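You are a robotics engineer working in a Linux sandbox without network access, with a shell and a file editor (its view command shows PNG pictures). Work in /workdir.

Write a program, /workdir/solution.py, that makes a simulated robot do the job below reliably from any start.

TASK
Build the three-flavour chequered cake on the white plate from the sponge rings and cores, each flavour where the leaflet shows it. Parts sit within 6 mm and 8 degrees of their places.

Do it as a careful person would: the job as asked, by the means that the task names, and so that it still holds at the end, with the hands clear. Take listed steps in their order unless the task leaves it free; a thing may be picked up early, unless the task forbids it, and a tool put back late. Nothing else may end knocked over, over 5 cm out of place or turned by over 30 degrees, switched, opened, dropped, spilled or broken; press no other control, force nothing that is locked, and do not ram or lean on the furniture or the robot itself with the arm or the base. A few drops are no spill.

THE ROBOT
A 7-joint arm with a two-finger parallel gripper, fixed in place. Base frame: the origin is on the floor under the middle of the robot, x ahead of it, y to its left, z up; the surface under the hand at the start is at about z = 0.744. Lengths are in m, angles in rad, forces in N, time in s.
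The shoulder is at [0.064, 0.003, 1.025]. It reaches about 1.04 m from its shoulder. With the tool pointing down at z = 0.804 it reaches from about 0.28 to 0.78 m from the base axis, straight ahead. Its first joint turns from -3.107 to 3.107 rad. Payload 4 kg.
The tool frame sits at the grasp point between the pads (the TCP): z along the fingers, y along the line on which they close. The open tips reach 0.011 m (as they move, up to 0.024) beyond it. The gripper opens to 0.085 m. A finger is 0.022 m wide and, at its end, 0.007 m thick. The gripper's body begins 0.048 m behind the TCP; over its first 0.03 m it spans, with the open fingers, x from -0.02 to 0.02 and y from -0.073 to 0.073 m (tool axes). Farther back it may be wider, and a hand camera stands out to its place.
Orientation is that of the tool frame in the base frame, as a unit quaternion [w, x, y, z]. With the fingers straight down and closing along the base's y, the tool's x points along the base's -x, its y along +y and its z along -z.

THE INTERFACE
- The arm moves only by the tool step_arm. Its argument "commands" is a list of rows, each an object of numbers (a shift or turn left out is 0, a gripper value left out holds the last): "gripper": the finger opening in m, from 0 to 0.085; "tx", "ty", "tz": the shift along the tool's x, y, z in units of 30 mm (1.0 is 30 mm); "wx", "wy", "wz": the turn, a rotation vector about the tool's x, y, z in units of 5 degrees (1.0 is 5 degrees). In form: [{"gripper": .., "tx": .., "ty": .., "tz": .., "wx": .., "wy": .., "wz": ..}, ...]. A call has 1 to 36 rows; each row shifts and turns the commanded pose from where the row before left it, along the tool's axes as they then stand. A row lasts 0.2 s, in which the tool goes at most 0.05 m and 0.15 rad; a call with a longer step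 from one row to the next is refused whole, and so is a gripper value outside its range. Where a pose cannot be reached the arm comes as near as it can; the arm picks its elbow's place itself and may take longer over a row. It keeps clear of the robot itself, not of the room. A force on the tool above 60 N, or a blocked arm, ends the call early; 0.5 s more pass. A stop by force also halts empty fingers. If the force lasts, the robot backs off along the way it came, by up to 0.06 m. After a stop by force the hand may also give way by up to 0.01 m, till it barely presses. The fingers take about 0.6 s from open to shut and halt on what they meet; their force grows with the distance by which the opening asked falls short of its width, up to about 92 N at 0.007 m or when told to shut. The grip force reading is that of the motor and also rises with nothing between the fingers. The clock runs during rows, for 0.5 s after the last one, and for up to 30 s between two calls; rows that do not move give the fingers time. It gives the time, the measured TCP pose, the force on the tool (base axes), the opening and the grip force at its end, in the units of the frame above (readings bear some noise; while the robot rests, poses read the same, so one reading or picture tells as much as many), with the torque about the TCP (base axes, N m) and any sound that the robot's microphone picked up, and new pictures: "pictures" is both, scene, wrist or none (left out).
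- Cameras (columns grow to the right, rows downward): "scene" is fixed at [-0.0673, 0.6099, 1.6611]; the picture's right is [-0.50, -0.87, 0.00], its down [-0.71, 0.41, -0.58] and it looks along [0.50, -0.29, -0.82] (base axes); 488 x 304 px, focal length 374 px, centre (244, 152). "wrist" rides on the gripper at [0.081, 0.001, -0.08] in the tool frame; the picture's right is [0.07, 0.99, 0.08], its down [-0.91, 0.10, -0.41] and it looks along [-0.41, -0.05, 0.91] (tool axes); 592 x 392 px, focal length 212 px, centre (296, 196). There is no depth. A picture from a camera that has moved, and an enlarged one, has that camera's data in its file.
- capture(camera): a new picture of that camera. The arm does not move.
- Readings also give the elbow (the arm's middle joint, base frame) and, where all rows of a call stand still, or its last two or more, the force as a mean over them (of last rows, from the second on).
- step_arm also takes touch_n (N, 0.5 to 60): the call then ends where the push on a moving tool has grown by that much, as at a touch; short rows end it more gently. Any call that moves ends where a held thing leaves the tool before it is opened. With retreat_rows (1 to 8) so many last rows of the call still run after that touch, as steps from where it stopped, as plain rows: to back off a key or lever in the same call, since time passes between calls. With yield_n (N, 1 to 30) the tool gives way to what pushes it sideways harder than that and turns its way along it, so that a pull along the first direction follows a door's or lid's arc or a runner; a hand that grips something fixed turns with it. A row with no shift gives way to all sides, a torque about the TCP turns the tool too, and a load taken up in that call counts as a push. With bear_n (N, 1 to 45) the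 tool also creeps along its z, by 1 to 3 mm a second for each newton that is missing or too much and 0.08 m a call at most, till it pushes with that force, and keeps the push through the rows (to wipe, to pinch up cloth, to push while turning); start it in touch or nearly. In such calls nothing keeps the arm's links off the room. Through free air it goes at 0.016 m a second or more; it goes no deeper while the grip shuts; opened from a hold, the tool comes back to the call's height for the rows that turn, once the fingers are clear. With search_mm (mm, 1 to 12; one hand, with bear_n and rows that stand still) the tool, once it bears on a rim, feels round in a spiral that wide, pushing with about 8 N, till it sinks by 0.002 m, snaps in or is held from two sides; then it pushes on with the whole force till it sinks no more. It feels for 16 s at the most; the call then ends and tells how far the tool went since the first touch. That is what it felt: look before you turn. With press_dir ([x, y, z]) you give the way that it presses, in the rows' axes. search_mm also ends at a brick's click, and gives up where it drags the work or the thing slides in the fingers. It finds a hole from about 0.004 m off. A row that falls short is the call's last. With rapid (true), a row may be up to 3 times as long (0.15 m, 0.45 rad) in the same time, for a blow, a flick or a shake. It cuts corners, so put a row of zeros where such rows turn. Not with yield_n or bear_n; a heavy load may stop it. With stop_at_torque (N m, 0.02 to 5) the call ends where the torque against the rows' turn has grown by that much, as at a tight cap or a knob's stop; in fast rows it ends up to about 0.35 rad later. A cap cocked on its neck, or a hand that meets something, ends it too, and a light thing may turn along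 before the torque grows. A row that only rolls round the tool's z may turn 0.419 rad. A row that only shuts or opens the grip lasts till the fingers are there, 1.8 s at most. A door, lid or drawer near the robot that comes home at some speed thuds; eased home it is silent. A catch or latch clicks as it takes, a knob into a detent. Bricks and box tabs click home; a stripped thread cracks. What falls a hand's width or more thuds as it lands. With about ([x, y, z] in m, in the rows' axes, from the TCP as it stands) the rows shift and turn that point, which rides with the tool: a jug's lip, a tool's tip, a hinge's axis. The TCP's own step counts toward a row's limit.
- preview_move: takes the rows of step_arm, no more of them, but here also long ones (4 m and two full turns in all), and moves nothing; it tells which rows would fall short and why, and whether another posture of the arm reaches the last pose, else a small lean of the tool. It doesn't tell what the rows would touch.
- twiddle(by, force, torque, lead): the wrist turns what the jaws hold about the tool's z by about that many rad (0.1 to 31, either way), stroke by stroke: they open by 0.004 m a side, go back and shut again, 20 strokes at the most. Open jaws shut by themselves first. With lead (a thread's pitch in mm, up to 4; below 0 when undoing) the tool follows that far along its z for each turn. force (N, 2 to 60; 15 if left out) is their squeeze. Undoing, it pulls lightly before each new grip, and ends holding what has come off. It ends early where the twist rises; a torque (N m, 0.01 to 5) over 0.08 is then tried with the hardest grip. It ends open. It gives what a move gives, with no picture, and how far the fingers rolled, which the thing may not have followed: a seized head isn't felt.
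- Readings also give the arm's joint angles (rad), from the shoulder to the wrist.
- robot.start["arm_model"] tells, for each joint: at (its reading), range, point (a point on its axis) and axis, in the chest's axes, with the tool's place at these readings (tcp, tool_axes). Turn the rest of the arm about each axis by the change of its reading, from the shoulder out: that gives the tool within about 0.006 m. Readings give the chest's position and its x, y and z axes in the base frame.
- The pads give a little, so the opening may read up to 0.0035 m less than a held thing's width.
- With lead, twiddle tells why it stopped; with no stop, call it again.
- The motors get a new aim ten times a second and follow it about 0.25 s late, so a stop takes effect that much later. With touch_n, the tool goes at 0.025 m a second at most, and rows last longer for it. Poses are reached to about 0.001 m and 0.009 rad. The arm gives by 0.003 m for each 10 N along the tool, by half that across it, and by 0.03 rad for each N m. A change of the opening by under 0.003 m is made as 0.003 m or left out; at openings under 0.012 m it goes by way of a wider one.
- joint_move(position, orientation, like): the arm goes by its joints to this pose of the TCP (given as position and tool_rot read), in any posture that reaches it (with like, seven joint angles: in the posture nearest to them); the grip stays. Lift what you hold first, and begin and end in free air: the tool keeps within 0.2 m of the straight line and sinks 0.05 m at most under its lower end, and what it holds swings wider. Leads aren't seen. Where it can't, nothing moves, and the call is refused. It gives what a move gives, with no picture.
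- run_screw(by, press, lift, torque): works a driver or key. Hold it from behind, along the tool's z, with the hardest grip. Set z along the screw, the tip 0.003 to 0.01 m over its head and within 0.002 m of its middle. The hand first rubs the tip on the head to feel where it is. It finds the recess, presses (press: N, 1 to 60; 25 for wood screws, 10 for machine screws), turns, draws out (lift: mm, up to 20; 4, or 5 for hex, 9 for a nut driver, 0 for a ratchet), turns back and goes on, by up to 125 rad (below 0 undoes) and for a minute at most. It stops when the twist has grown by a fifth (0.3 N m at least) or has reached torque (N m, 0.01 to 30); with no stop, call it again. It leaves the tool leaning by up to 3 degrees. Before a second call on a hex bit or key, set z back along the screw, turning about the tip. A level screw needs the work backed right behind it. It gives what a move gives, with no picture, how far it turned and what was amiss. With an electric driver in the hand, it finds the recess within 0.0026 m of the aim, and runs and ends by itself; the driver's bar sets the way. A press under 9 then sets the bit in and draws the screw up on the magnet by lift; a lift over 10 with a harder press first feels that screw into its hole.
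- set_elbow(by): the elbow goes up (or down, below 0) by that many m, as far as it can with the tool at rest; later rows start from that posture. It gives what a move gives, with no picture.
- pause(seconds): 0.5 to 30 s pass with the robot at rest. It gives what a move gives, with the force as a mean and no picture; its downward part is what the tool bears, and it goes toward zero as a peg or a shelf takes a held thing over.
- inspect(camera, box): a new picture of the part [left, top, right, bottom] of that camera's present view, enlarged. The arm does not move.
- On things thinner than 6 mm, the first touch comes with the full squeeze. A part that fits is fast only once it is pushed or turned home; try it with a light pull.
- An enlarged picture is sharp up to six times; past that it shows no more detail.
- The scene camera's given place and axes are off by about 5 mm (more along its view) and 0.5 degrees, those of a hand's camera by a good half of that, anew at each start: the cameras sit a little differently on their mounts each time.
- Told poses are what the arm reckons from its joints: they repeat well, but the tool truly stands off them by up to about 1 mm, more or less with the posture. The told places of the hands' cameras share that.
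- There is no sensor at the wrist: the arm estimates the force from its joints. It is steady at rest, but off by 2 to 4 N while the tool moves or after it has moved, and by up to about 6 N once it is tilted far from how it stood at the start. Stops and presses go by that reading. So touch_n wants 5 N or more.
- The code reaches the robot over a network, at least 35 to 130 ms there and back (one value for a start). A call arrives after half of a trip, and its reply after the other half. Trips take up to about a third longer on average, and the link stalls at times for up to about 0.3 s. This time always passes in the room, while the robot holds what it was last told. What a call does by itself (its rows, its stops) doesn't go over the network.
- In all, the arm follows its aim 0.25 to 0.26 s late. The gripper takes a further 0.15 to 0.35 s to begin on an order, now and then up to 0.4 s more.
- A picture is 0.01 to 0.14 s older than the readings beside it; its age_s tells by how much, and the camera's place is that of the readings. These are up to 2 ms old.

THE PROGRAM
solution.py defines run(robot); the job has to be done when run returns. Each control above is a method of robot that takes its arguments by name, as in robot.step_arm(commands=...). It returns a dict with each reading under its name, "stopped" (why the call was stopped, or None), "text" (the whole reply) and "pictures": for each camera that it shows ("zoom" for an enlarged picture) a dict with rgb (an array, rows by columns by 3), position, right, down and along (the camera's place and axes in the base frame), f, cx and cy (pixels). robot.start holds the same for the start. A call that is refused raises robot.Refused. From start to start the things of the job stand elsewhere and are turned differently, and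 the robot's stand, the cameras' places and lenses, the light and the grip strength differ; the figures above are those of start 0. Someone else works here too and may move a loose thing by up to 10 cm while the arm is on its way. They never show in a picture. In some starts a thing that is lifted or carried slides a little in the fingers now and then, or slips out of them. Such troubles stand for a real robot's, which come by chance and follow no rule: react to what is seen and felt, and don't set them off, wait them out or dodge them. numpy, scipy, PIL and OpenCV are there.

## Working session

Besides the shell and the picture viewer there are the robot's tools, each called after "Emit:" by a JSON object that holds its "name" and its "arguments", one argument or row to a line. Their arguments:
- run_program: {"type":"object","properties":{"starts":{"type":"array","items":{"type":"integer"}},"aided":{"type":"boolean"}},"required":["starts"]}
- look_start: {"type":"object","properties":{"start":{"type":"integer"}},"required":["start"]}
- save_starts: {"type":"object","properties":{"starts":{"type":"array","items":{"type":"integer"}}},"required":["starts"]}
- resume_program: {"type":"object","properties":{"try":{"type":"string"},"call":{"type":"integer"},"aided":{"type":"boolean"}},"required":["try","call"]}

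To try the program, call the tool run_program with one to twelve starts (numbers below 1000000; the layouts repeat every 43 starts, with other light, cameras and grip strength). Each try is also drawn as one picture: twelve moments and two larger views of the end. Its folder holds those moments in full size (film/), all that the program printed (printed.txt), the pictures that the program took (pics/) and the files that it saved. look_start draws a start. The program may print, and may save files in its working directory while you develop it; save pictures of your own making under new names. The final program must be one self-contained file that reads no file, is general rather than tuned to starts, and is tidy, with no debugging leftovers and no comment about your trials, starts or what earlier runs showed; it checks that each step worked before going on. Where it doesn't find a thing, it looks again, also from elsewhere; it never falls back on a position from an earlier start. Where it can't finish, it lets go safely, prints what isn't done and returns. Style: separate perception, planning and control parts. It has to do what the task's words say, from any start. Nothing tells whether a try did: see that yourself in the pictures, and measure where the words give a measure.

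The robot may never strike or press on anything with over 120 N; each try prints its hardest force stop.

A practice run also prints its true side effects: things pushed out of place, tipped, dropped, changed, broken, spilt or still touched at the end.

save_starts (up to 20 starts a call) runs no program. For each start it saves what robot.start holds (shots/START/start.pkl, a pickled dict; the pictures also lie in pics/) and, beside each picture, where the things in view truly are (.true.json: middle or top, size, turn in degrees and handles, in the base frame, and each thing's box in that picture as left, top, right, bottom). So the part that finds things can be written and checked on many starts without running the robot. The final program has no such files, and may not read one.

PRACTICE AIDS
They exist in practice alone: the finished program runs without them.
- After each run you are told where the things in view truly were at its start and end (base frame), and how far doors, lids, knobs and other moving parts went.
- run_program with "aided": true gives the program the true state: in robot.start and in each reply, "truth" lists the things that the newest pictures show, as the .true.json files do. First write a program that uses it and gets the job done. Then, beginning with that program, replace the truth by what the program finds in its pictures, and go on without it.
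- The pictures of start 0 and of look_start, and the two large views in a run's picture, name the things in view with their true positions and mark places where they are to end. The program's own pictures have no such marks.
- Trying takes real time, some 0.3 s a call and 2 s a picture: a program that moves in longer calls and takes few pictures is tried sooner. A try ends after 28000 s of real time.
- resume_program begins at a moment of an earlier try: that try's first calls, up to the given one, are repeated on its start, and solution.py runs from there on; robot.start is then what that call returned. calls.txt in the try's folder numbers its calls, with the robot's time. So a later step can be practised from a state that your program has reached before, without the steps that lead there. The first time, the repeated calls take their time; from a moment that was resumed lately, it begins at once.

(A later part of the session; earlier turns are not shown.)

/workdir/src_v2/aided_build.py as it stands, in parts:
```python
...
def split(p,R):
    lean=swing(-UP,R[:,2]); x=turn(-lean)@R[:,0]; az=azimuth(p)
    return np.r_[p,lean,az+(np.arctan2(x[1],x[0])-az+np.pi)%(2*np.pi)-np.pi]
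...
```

View /workdir/v/finA.png

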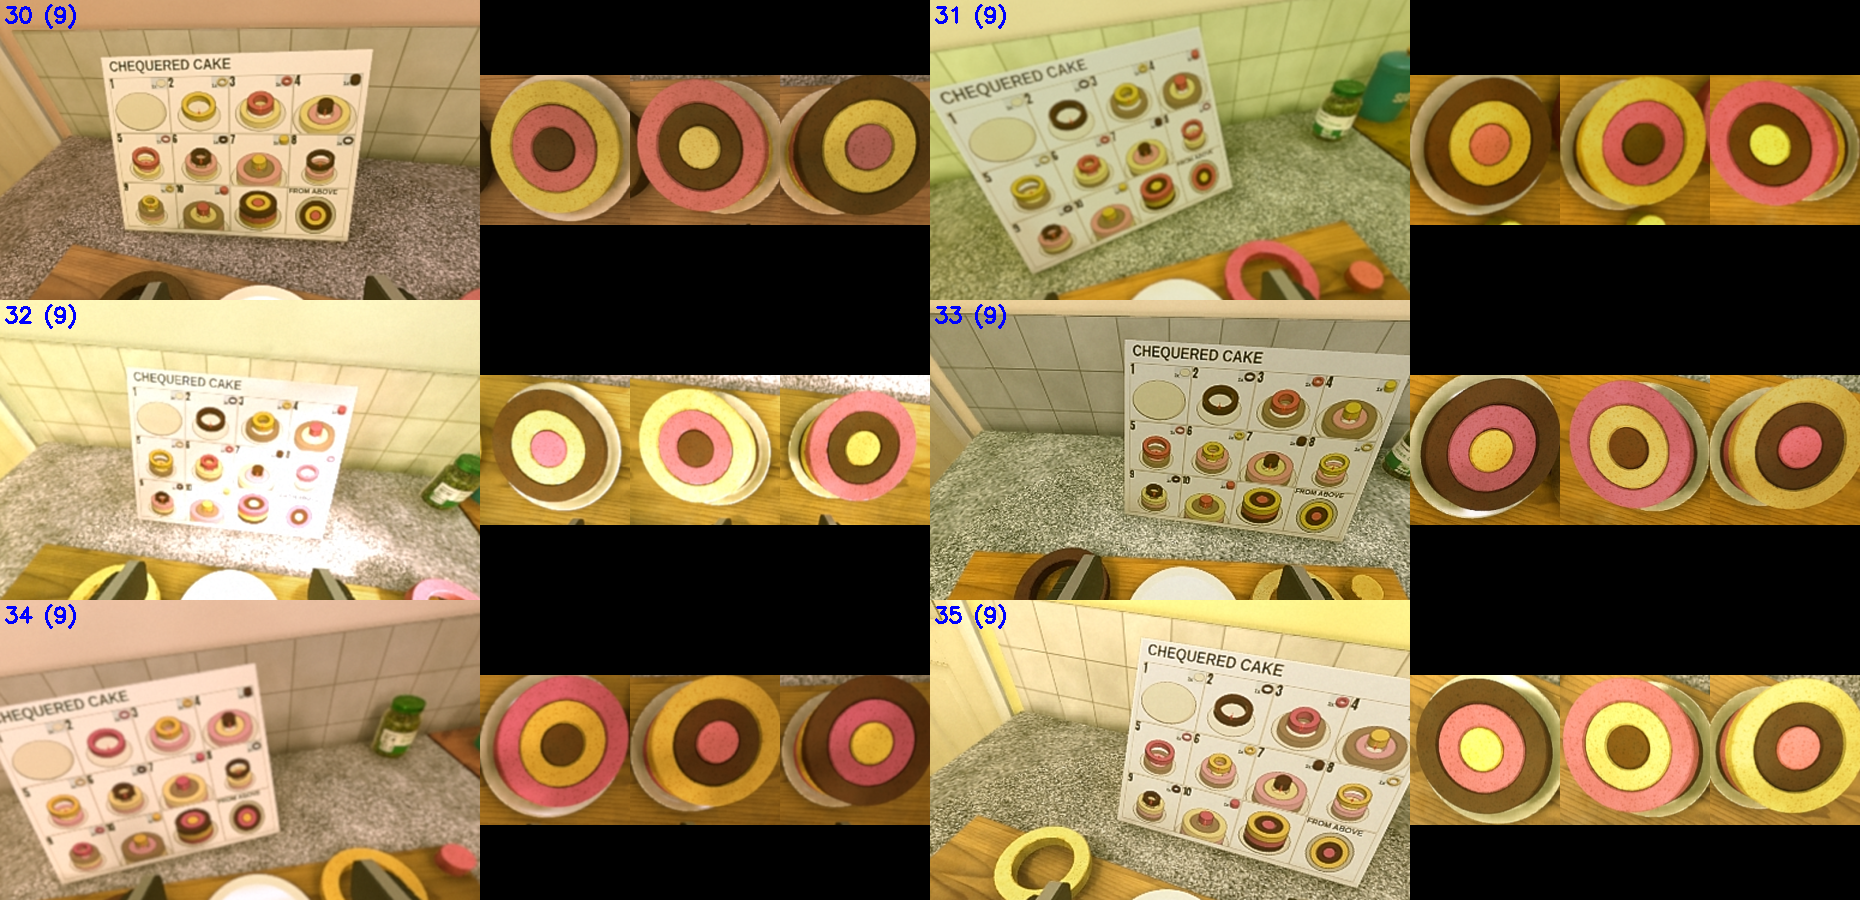

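View /workdir/v/finB.png

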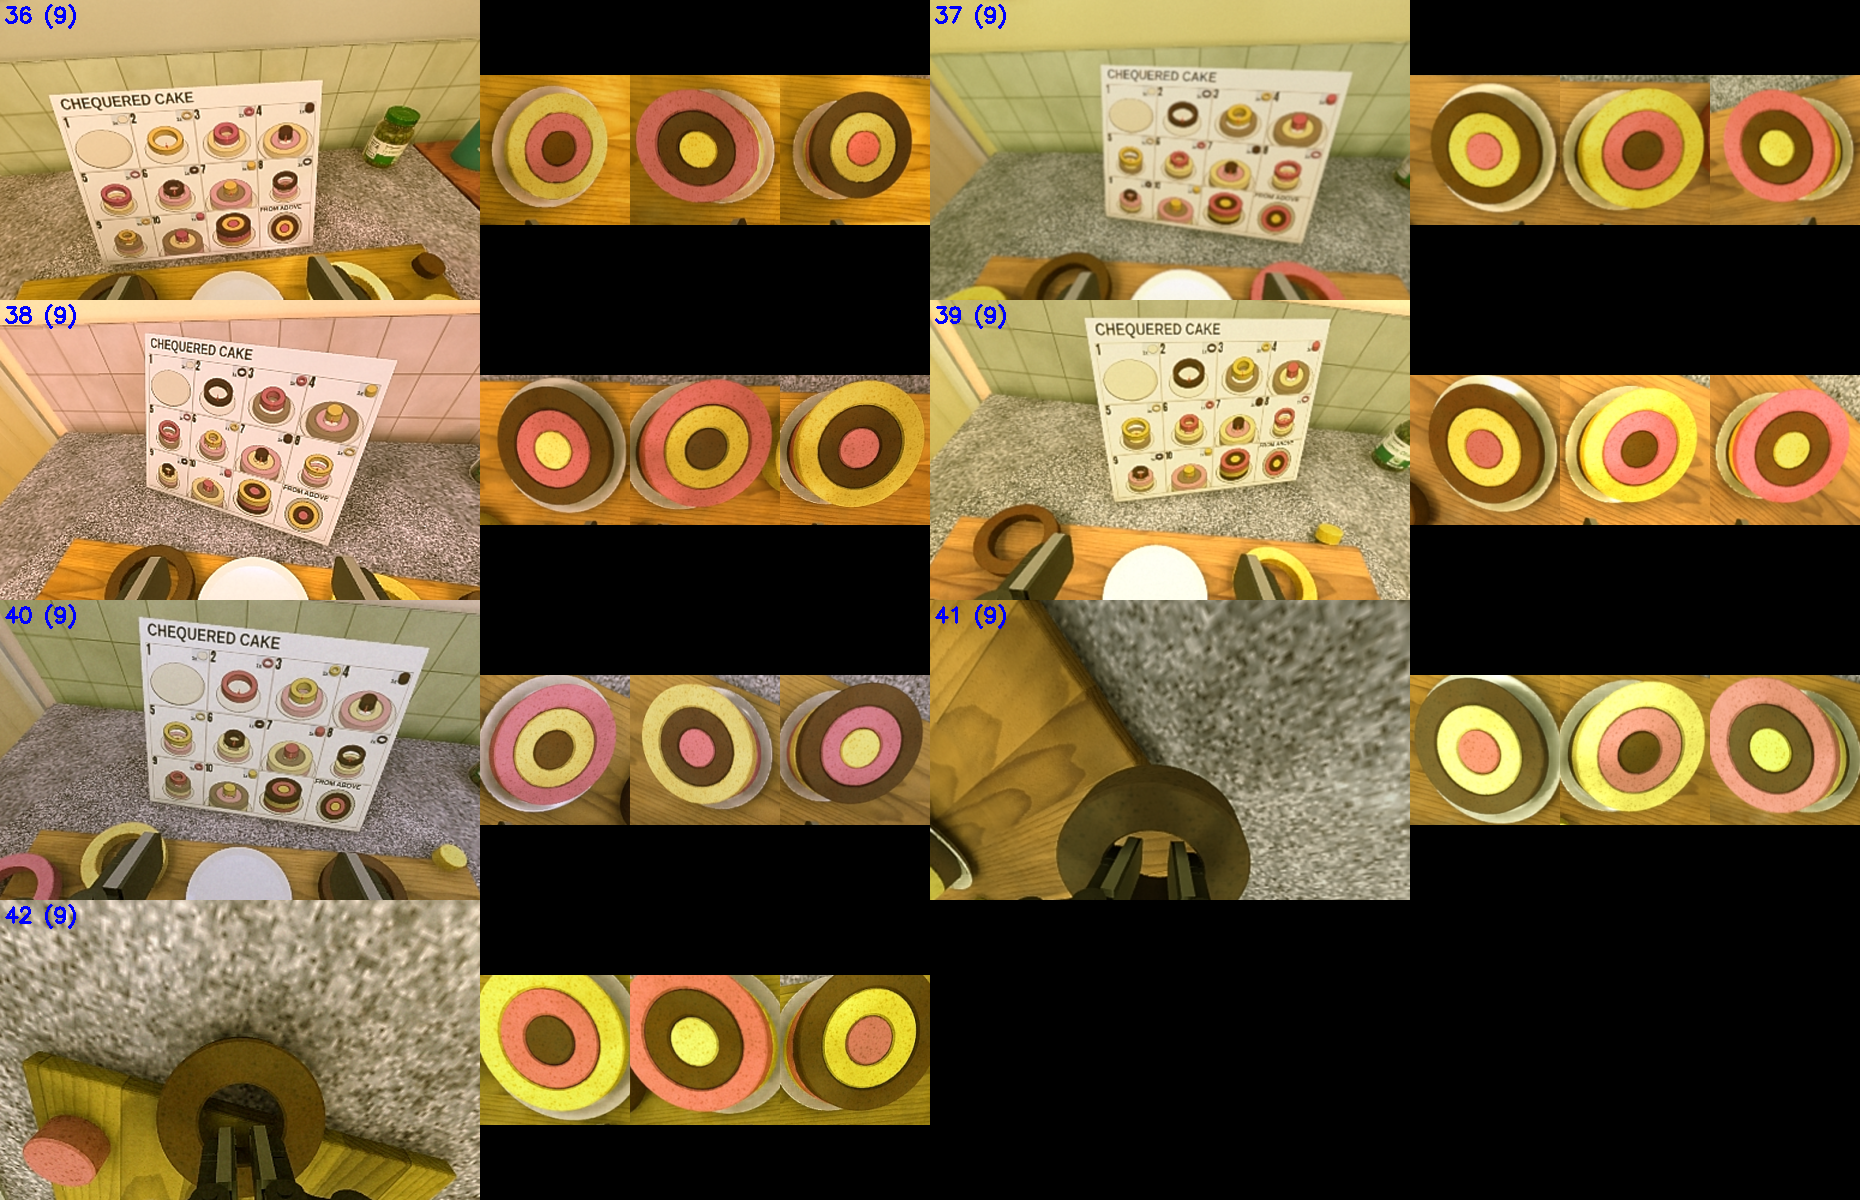

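```bash
cd /workdir && md5sum solution.py final_candidate.py && ls runs | tail -16 && for r in runs/*_start36 runs/*_start37 runs/*_start39 runs/*_start41 runs/*_start42; do echo "== $r"; cat $r/printed.txt | head -40; ls $r/pics | grep -v json | head -40 | tr '\n' ' '; echo; done
```

```text
127e2f983acc8aca2495279159de9456  solution.py
127e2f983acc8aca2495279159de9456  final_candidate.py
039_start4324
039_start4329
039_start826957
040_start30
040_start31
040_start32
040_start33
040_start34
040_start35
040_start36
040_start37
040_start38
040_start39
040_start40
040_start41
041_start42
== runs/040_start36
Looking again: stopped in row 11: the force on the tool changed by as much as was asked; the commanded pose now lies on the row's line, as far along as the tool got.
The cake is built.
000_scene.png 000_wrist.png 004_wrist.png 007_wrist.png 009_wrist.png 012_wrist.png 014_wrist.png 017_wrist.png 021_wrist.png 023_wrist.png 026_wrist.png 031_wrist.png 034_wrist.png 036_wrist.png 043_wrist.png 046_wrist.png 051_wrist.png 053_wrist.png 055_wrist.png 064_wrist.png 067_wrist.png 069_wrist.png 072_wrist.png 074_wrist.png 081_wrist.png 084_wrist.png 092_wrist.png 094_wrist.png 097_wrist.png 099_wrist.png 101_wrist.png 108_wrist.png 110_wrist.png 119_wrist.png 121_wrist.png 123_wrist.png 126_wrist.png 128_wrist.png 135_wrist.png 137_wrist.png 
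== runs/040_start37
Looking again: stopped in row 8: the held thing left the tool; the commanded pose is now the measured one.
Looking again: the lemon core needs another grip.
The cake is built.
000_scene.png 000_wrist.png 004_wrist.png 006_wrist.png 009_wrist.png 011_wrist.png 014_wrist.png 016_wrist.png 020_wrist.png 022_wrist.png 025_wrist.png 030_wrist.png 033_wrist.png 035_wrist.png 042_wrist.png 045_wrist.png 053_wrist.png 056_wrist.png 058_wrist.png 061_wrist.png 063_wrist.png 070_wrist.png 073_wrist.png 081_wrist.png 084_wrist.png 086_wrist.png 088_wrist.png 091_wrist.png 098_wrist.png 100_wrist.png 108_wrist.png 110_wrist.png 113_wrist.png 115_wrist.png 117_wrist.png 124_wrist.png 126_wrist.png 134_wrist.png 136_wrist.png 139_wrist.png 
== runs/040_start39
Looking again: the lemon core needs another grip.
The cake is built.
000_scene.png 000_wrist.png 004_wrist.png 007_wrist.png 009_wrist.png 012_wrist.png 014_wrist.png 017_wrist.png 021_wrist.png 023_wrist.png 026_wrist.png 032_wrist.png 034_wrist.png 036_wrist.png 044_wrist.png 046_wrist.png 055_wrist.png 057_wrist.png 060_wrist.png 062_wrist.png 064_wrist.png 072_wrist.png 074_wrist.png 082_wrist.png 085_wrist.png 087_wrist.png 089_wrist.png 092_wrist.png 099_wrist.png 101_wrist.png 109_wrist.png 111_wrist.png 114_wrist.png 116_wrist.png 118_wrist.png 125_wrist.png 127_wrist.png 135_wrist.png 137_wrist.png 140_wrist.png 
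== runs/040_start41
Looking again: the cocoa large ring is not where it was.
The cake is built.
000_scene.png 000_wrist.png 004_wrist.png 006_wrist.png 009_wrist.png 011_wrist.png 014_wrist.png 016_wrist.png 020_wrist.png 022_wrist.png 025_wrist.png 030_wrist.png 033_wrist.png 035_wrist.png 039_wrist.png 042_wrist.png 044_wrist.png 047_wrist.png 049_wrist.png 052_wrist.png 059_wrist.png 062_wrist.png 070_wrist.png 073_wrist.png 075_wrist.png 078_wrist.png 080_wrist.png 087_wrist.png 089_wrist.png 098_wrist.png 100_wrist.png 103_wrist.png 105_wrist.png 107_wrist.png 114_wrist.png 116_wrist.png 124_wrist.png 126_wrist.png 129_wrist.png 131_wrist.png 
== runs/041_start42
Looking again: the cocoa core is not where it was.
Looking again: the cherry core is not to be seen.
Looking again: the cherry core is not to be seen.
Looking again: the cherry core is not to be seen.
Looking again: the cherry core is not to be seen.
Looking again: the cherry core is not to be seen.
The cake is built.
000_scene.png 000_wrist.png 004_wrist.png 006_wrist.png 009_wrist.png 011_wrist.png 014_wrist.png 016_wrist.png 020_wrist.png 022_wrist.png 025_wrist.png 030_wrist.png 033_wrist.png 035_wrist.png 042_wrist.png 045_wrist.png 053_wrist.png 056_wrist.png 058_wrist.png 061_wrist.png 063_wrist.png 070_wrist.png 072_wrist.png 081_wrist.png 083_wrist.png 086_wrist.png 088_wrist.png 090_wrist.png 094_wrist.png 096_wrist.png 098_wrist.png 101_wrist.png 103_wrist.png 105_wrist.png 112_wrist.png 114_wrist.png 122_wrist.png 124_wrist.png 127_wrist.png 129_wrist.png 
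```

```bash
cd /workdir && python3 - <<'E'
from PIL import Image
a=Image.open('runs/040_start41/pics/020_wrist.png');b=Image.open('runs/041_start42/pics/020_wrist.png')
m=Image.new('RGB',(a.width*2,a.height));m.paste(a,(0,0));m.paste(b,(a.width,0));m=m.resize((m.width*3//2,m.height*3//2),Image.LANCZOS);m.save('v/leaf4142.png')
E
cat runs/041_start42/calls.txt | cut -c1-160 | sed -n 1,400p | awk 'NR>100' | head -220
```

```text
101 199.7 s step_arm
102 199.8 s capture
103 202.5 s step_arm
104 202.6 s capture
105 207.3 s step_arm
106 207.3 s capture
107 209.3 s step_arm
108 209.3 s capture
109 211.6 s step_arm
110 211.7 s capture
111 212.9 s step_arm
112 215.4 s step_arm
113 216.6 s step_arm
114 217.6 s pause
115 219.4 s step_arm
116 219.5 s capture
117 223.0 s step_arm
118 223.1 s capture
119 224.3 s step_arm
120 227.0 s step_arm
121 228.7 s step_arm
122 229.7 s pause
123 231.3 s step_arm
124 233.4 s step_arm
125 233.5 s capture
126 235.8 s step_arm
127 235.9 s capture
128 240.7 s step_arm
129 240.8 s capture
130 242.7 s step_arm
131 242.8 s capture
132 245.7 s step_arm
133 245.8 s capture
134 247.0 s step_arm
135 249.5 s step_arm
136 250.7 s step_arm
137 251.7 s pause
138 253.5 s step_arm
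139 253.5 s capture
140 257.5 s step_arm
141 257.6 s capture
142 258.8 s step_arm
143 261.5 s step_arm
144 262.7 s step_arm
145 263.7 s pause
146 265.3 s step_arm
147 267.2 s step_arm
148 267.3 s capture
149 269.6 s step_arm
150 269.7 s capture
151 274.1 s step_arm
152 274.2 s capture
153 276.1 s step_arm
154 276.2 s capture
155 278.4 s step_arm
156 278.5 s capture
157 279.7 s step_arm
158 281.8 s step_arm
159 283.2 s step_arm
160 284.3 s pause
161 286.0 s step_arm
162 286.1 s capture
163 288.8 s step_arm
164 288.9 s capture
165 290.1 s step_arm
166 292.6 s step_arm
167 293.8 s step_arm
168 294.9 s pause
169 296.4 s step_arm
170 298.4 s step_arm
171 298.4 s capture
172 300.8 s step_arm
173 300.9 s capture
174 304.7 s step_arm
175 304.8 s capture
176 306.7 s step_arm
177 306.8 s capture
178 309.0 s step_arm
179 309.0 s capture
180 310.2 s step_arm
181 312.8 s step_arm
182 313.9 s step_arm
183 315.0 s pause
184 316.8 s step_arm
185 316.8 s capture
186 319.8 s step_arm
187 319.8 s capture
188 321.0 s step_arm
189 323.8 s step_arm
190 325.4 s step_arm
191 326.5 s pause
192 328.1 s step_arm
193 330.2 s step_arm
194 330.3 s capture
195 333.0 s step_arm
196 333.1 s capture
197 338.0 s step_arm
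198 338.1 s capture
199 340.0 s step_arm
200 340.1 s capture
201 342.4 s step_arm
202 342.5 s capture
203 343.7 s step_arm
204 346.2 s step_arm
205 347.4 s step_arm
206 348.4 s pause
207 350.2 s step_arm
208 350.2 s capture
209 353.2 s step_arm
210 353.3 s capture
211 354.5 s step_arm
212 357.2 s step_arm
213 358.4 s step_arm
214 359.5 s pause
215 361.0 s step_arm
216 363.0 s step_arm
217 363.0 s capture
218 365.8 s step_arm
219 365.8 s capture
220 370.7 s step_arm
221 370.8 s capture
222 374.4 s step_arm
223 374.4 s capture
224 376.8 s step_arm
225 376.8 s capture
226 408.0 s step_arm
227 410.7 s step_arm
228 410.8 s capture
229 414.5 s step_arm
230 414.6 s capture
231 416.9 s step_arm
232 417.0 s capture
233 448.1 s step_arm
234 450.5 s step_arm
235 450.6 s capture
236 454.4 s step_arm
237 454.4 s capture
238 457.0 s step_arm
239 457.1 s capture
240 488.2 s step_arm
241 491.4 s step_arm
242 491.4 s capture
243 495.0 s step_arm
244 495.1 s capture
245 497.4 s step_arm
246 497.5 s capture
247 528.6 s step_arm
248 530.8 s step_arm
249 532.4 s joint_move
250 535.4 s step_arm
251 535.4 s capture
252 539.3 s step_arm
253 539.4 s capture
254 541.9 s step_arm
255 541.9 s capture
256 573.3 s step_arm
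257 576.0 s step_arm
258 576.1 s capture
259 579.6 s step_arm
260 579.7 s capture
261 582.1 s step_arm
262 582.1 s capture
263 596.1 s step_arm
264 596.2 s capture
265 598.1 s step_arm
266 598.2 s capture
267 601.4 s step_arm
268 601.4 s capture
269 602.6 s step_arm
270 605.0 s step_arm
271 606.1 s step_arm
272 607.2 s pause
273 608.9 s step_arm
274 609.0 s capture
275 612.6 s step_arm
276 612.6 s capture
277 613.8 s step_arm
278 616.3 s step_arm
279 617.2 s step_arm
280 618.3 s pause
281 619.8 s step_arm
282 621.8 s step_arm
283 621.8 s capture
284 624.2 s step_arm
285 624.2 s capture
286 628.1 s step_arm
287 630.7 s step_arm
```

View /workdir/v/leaf4142.png

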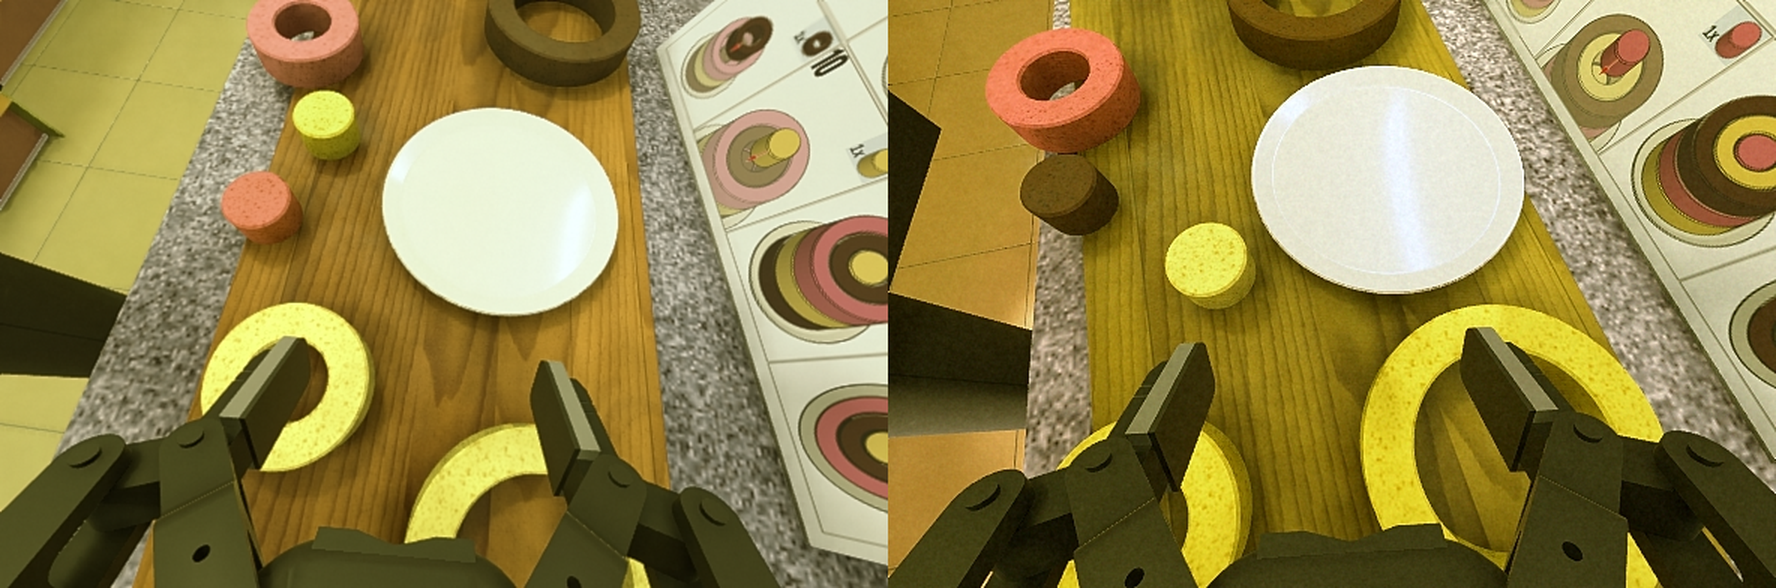

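```bash
cd /workdir && ls runs/041_start42/pics | grep -v json | tail -32 | tr '\n' ' '; python3 - <<'E'
from PIL import Image, ImageDraw
import glob
f=sorted(glob.glob('runs/041_start42/pics/*_wrist.png'))[-26:-2]
W,H=444,294
m=Image.new('RGB',(W*4,H*6))
for i,p in enumerate(f):
    im=Image.open(p).resize((W,H),Image.LANCZOS);d=ImageDraw.Draw(im);d.rectangle([0,0,40,12],fill='black');d.text((2,0),p.split('/')[-1][:3],fill='white')
    m.paste(im,((i%4)*W,(i//4)*H))
m.save('v/s42.png')
E
wc -l src/*.py; grep -n "not to be seen" src/*.py
```

```text
228_wrist.png 230_wrist.png 232_wrist.png 238_wrist.png 240_wrist.png 248_wrist.png 250_wrist.png 252_wrist.png 254_wrist.png 257_wrist.png 261_wrist.png 263_wrist.png 265_wrist.png 269_wrist.png 271_wrist.png 273_wrist.png 277_wrist.png 279_wrist.png 281_wrist.png 287_wrist.png 289_wrist.png 291_wrist.png 295_wrist.png 297_wrist.png 299_wrist.png 301_wrist.png 303_wrist.png 305_wrist.png 312_wrist.png 314_wrist.png 321_wrist.png 323_wrist.png    140 src/a_head.py
   108 src/aided_build.py
   279 src/b_view.py
   360 src/c_find.py
   130 src/d_leaf.py
    99 src/e_scene.py
   295 src/f_plan.py
   104 src/g_arm.py
   369 src/h_job.py
    67 src/x_base.py
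    91 src/x_collect.py
    82 src/y_faults.py
    25 src/y_pitch.py
    78 src/z_debug.py
  2227 total
src/h_job.py:143:            raise Setback("the plate is not to be seen")
src/h_job.py:173:            raise Setback("the plate is not to be seen")
src/h_job.py:191:            raise Setback(f"{title(name)} is not to be seen")
```

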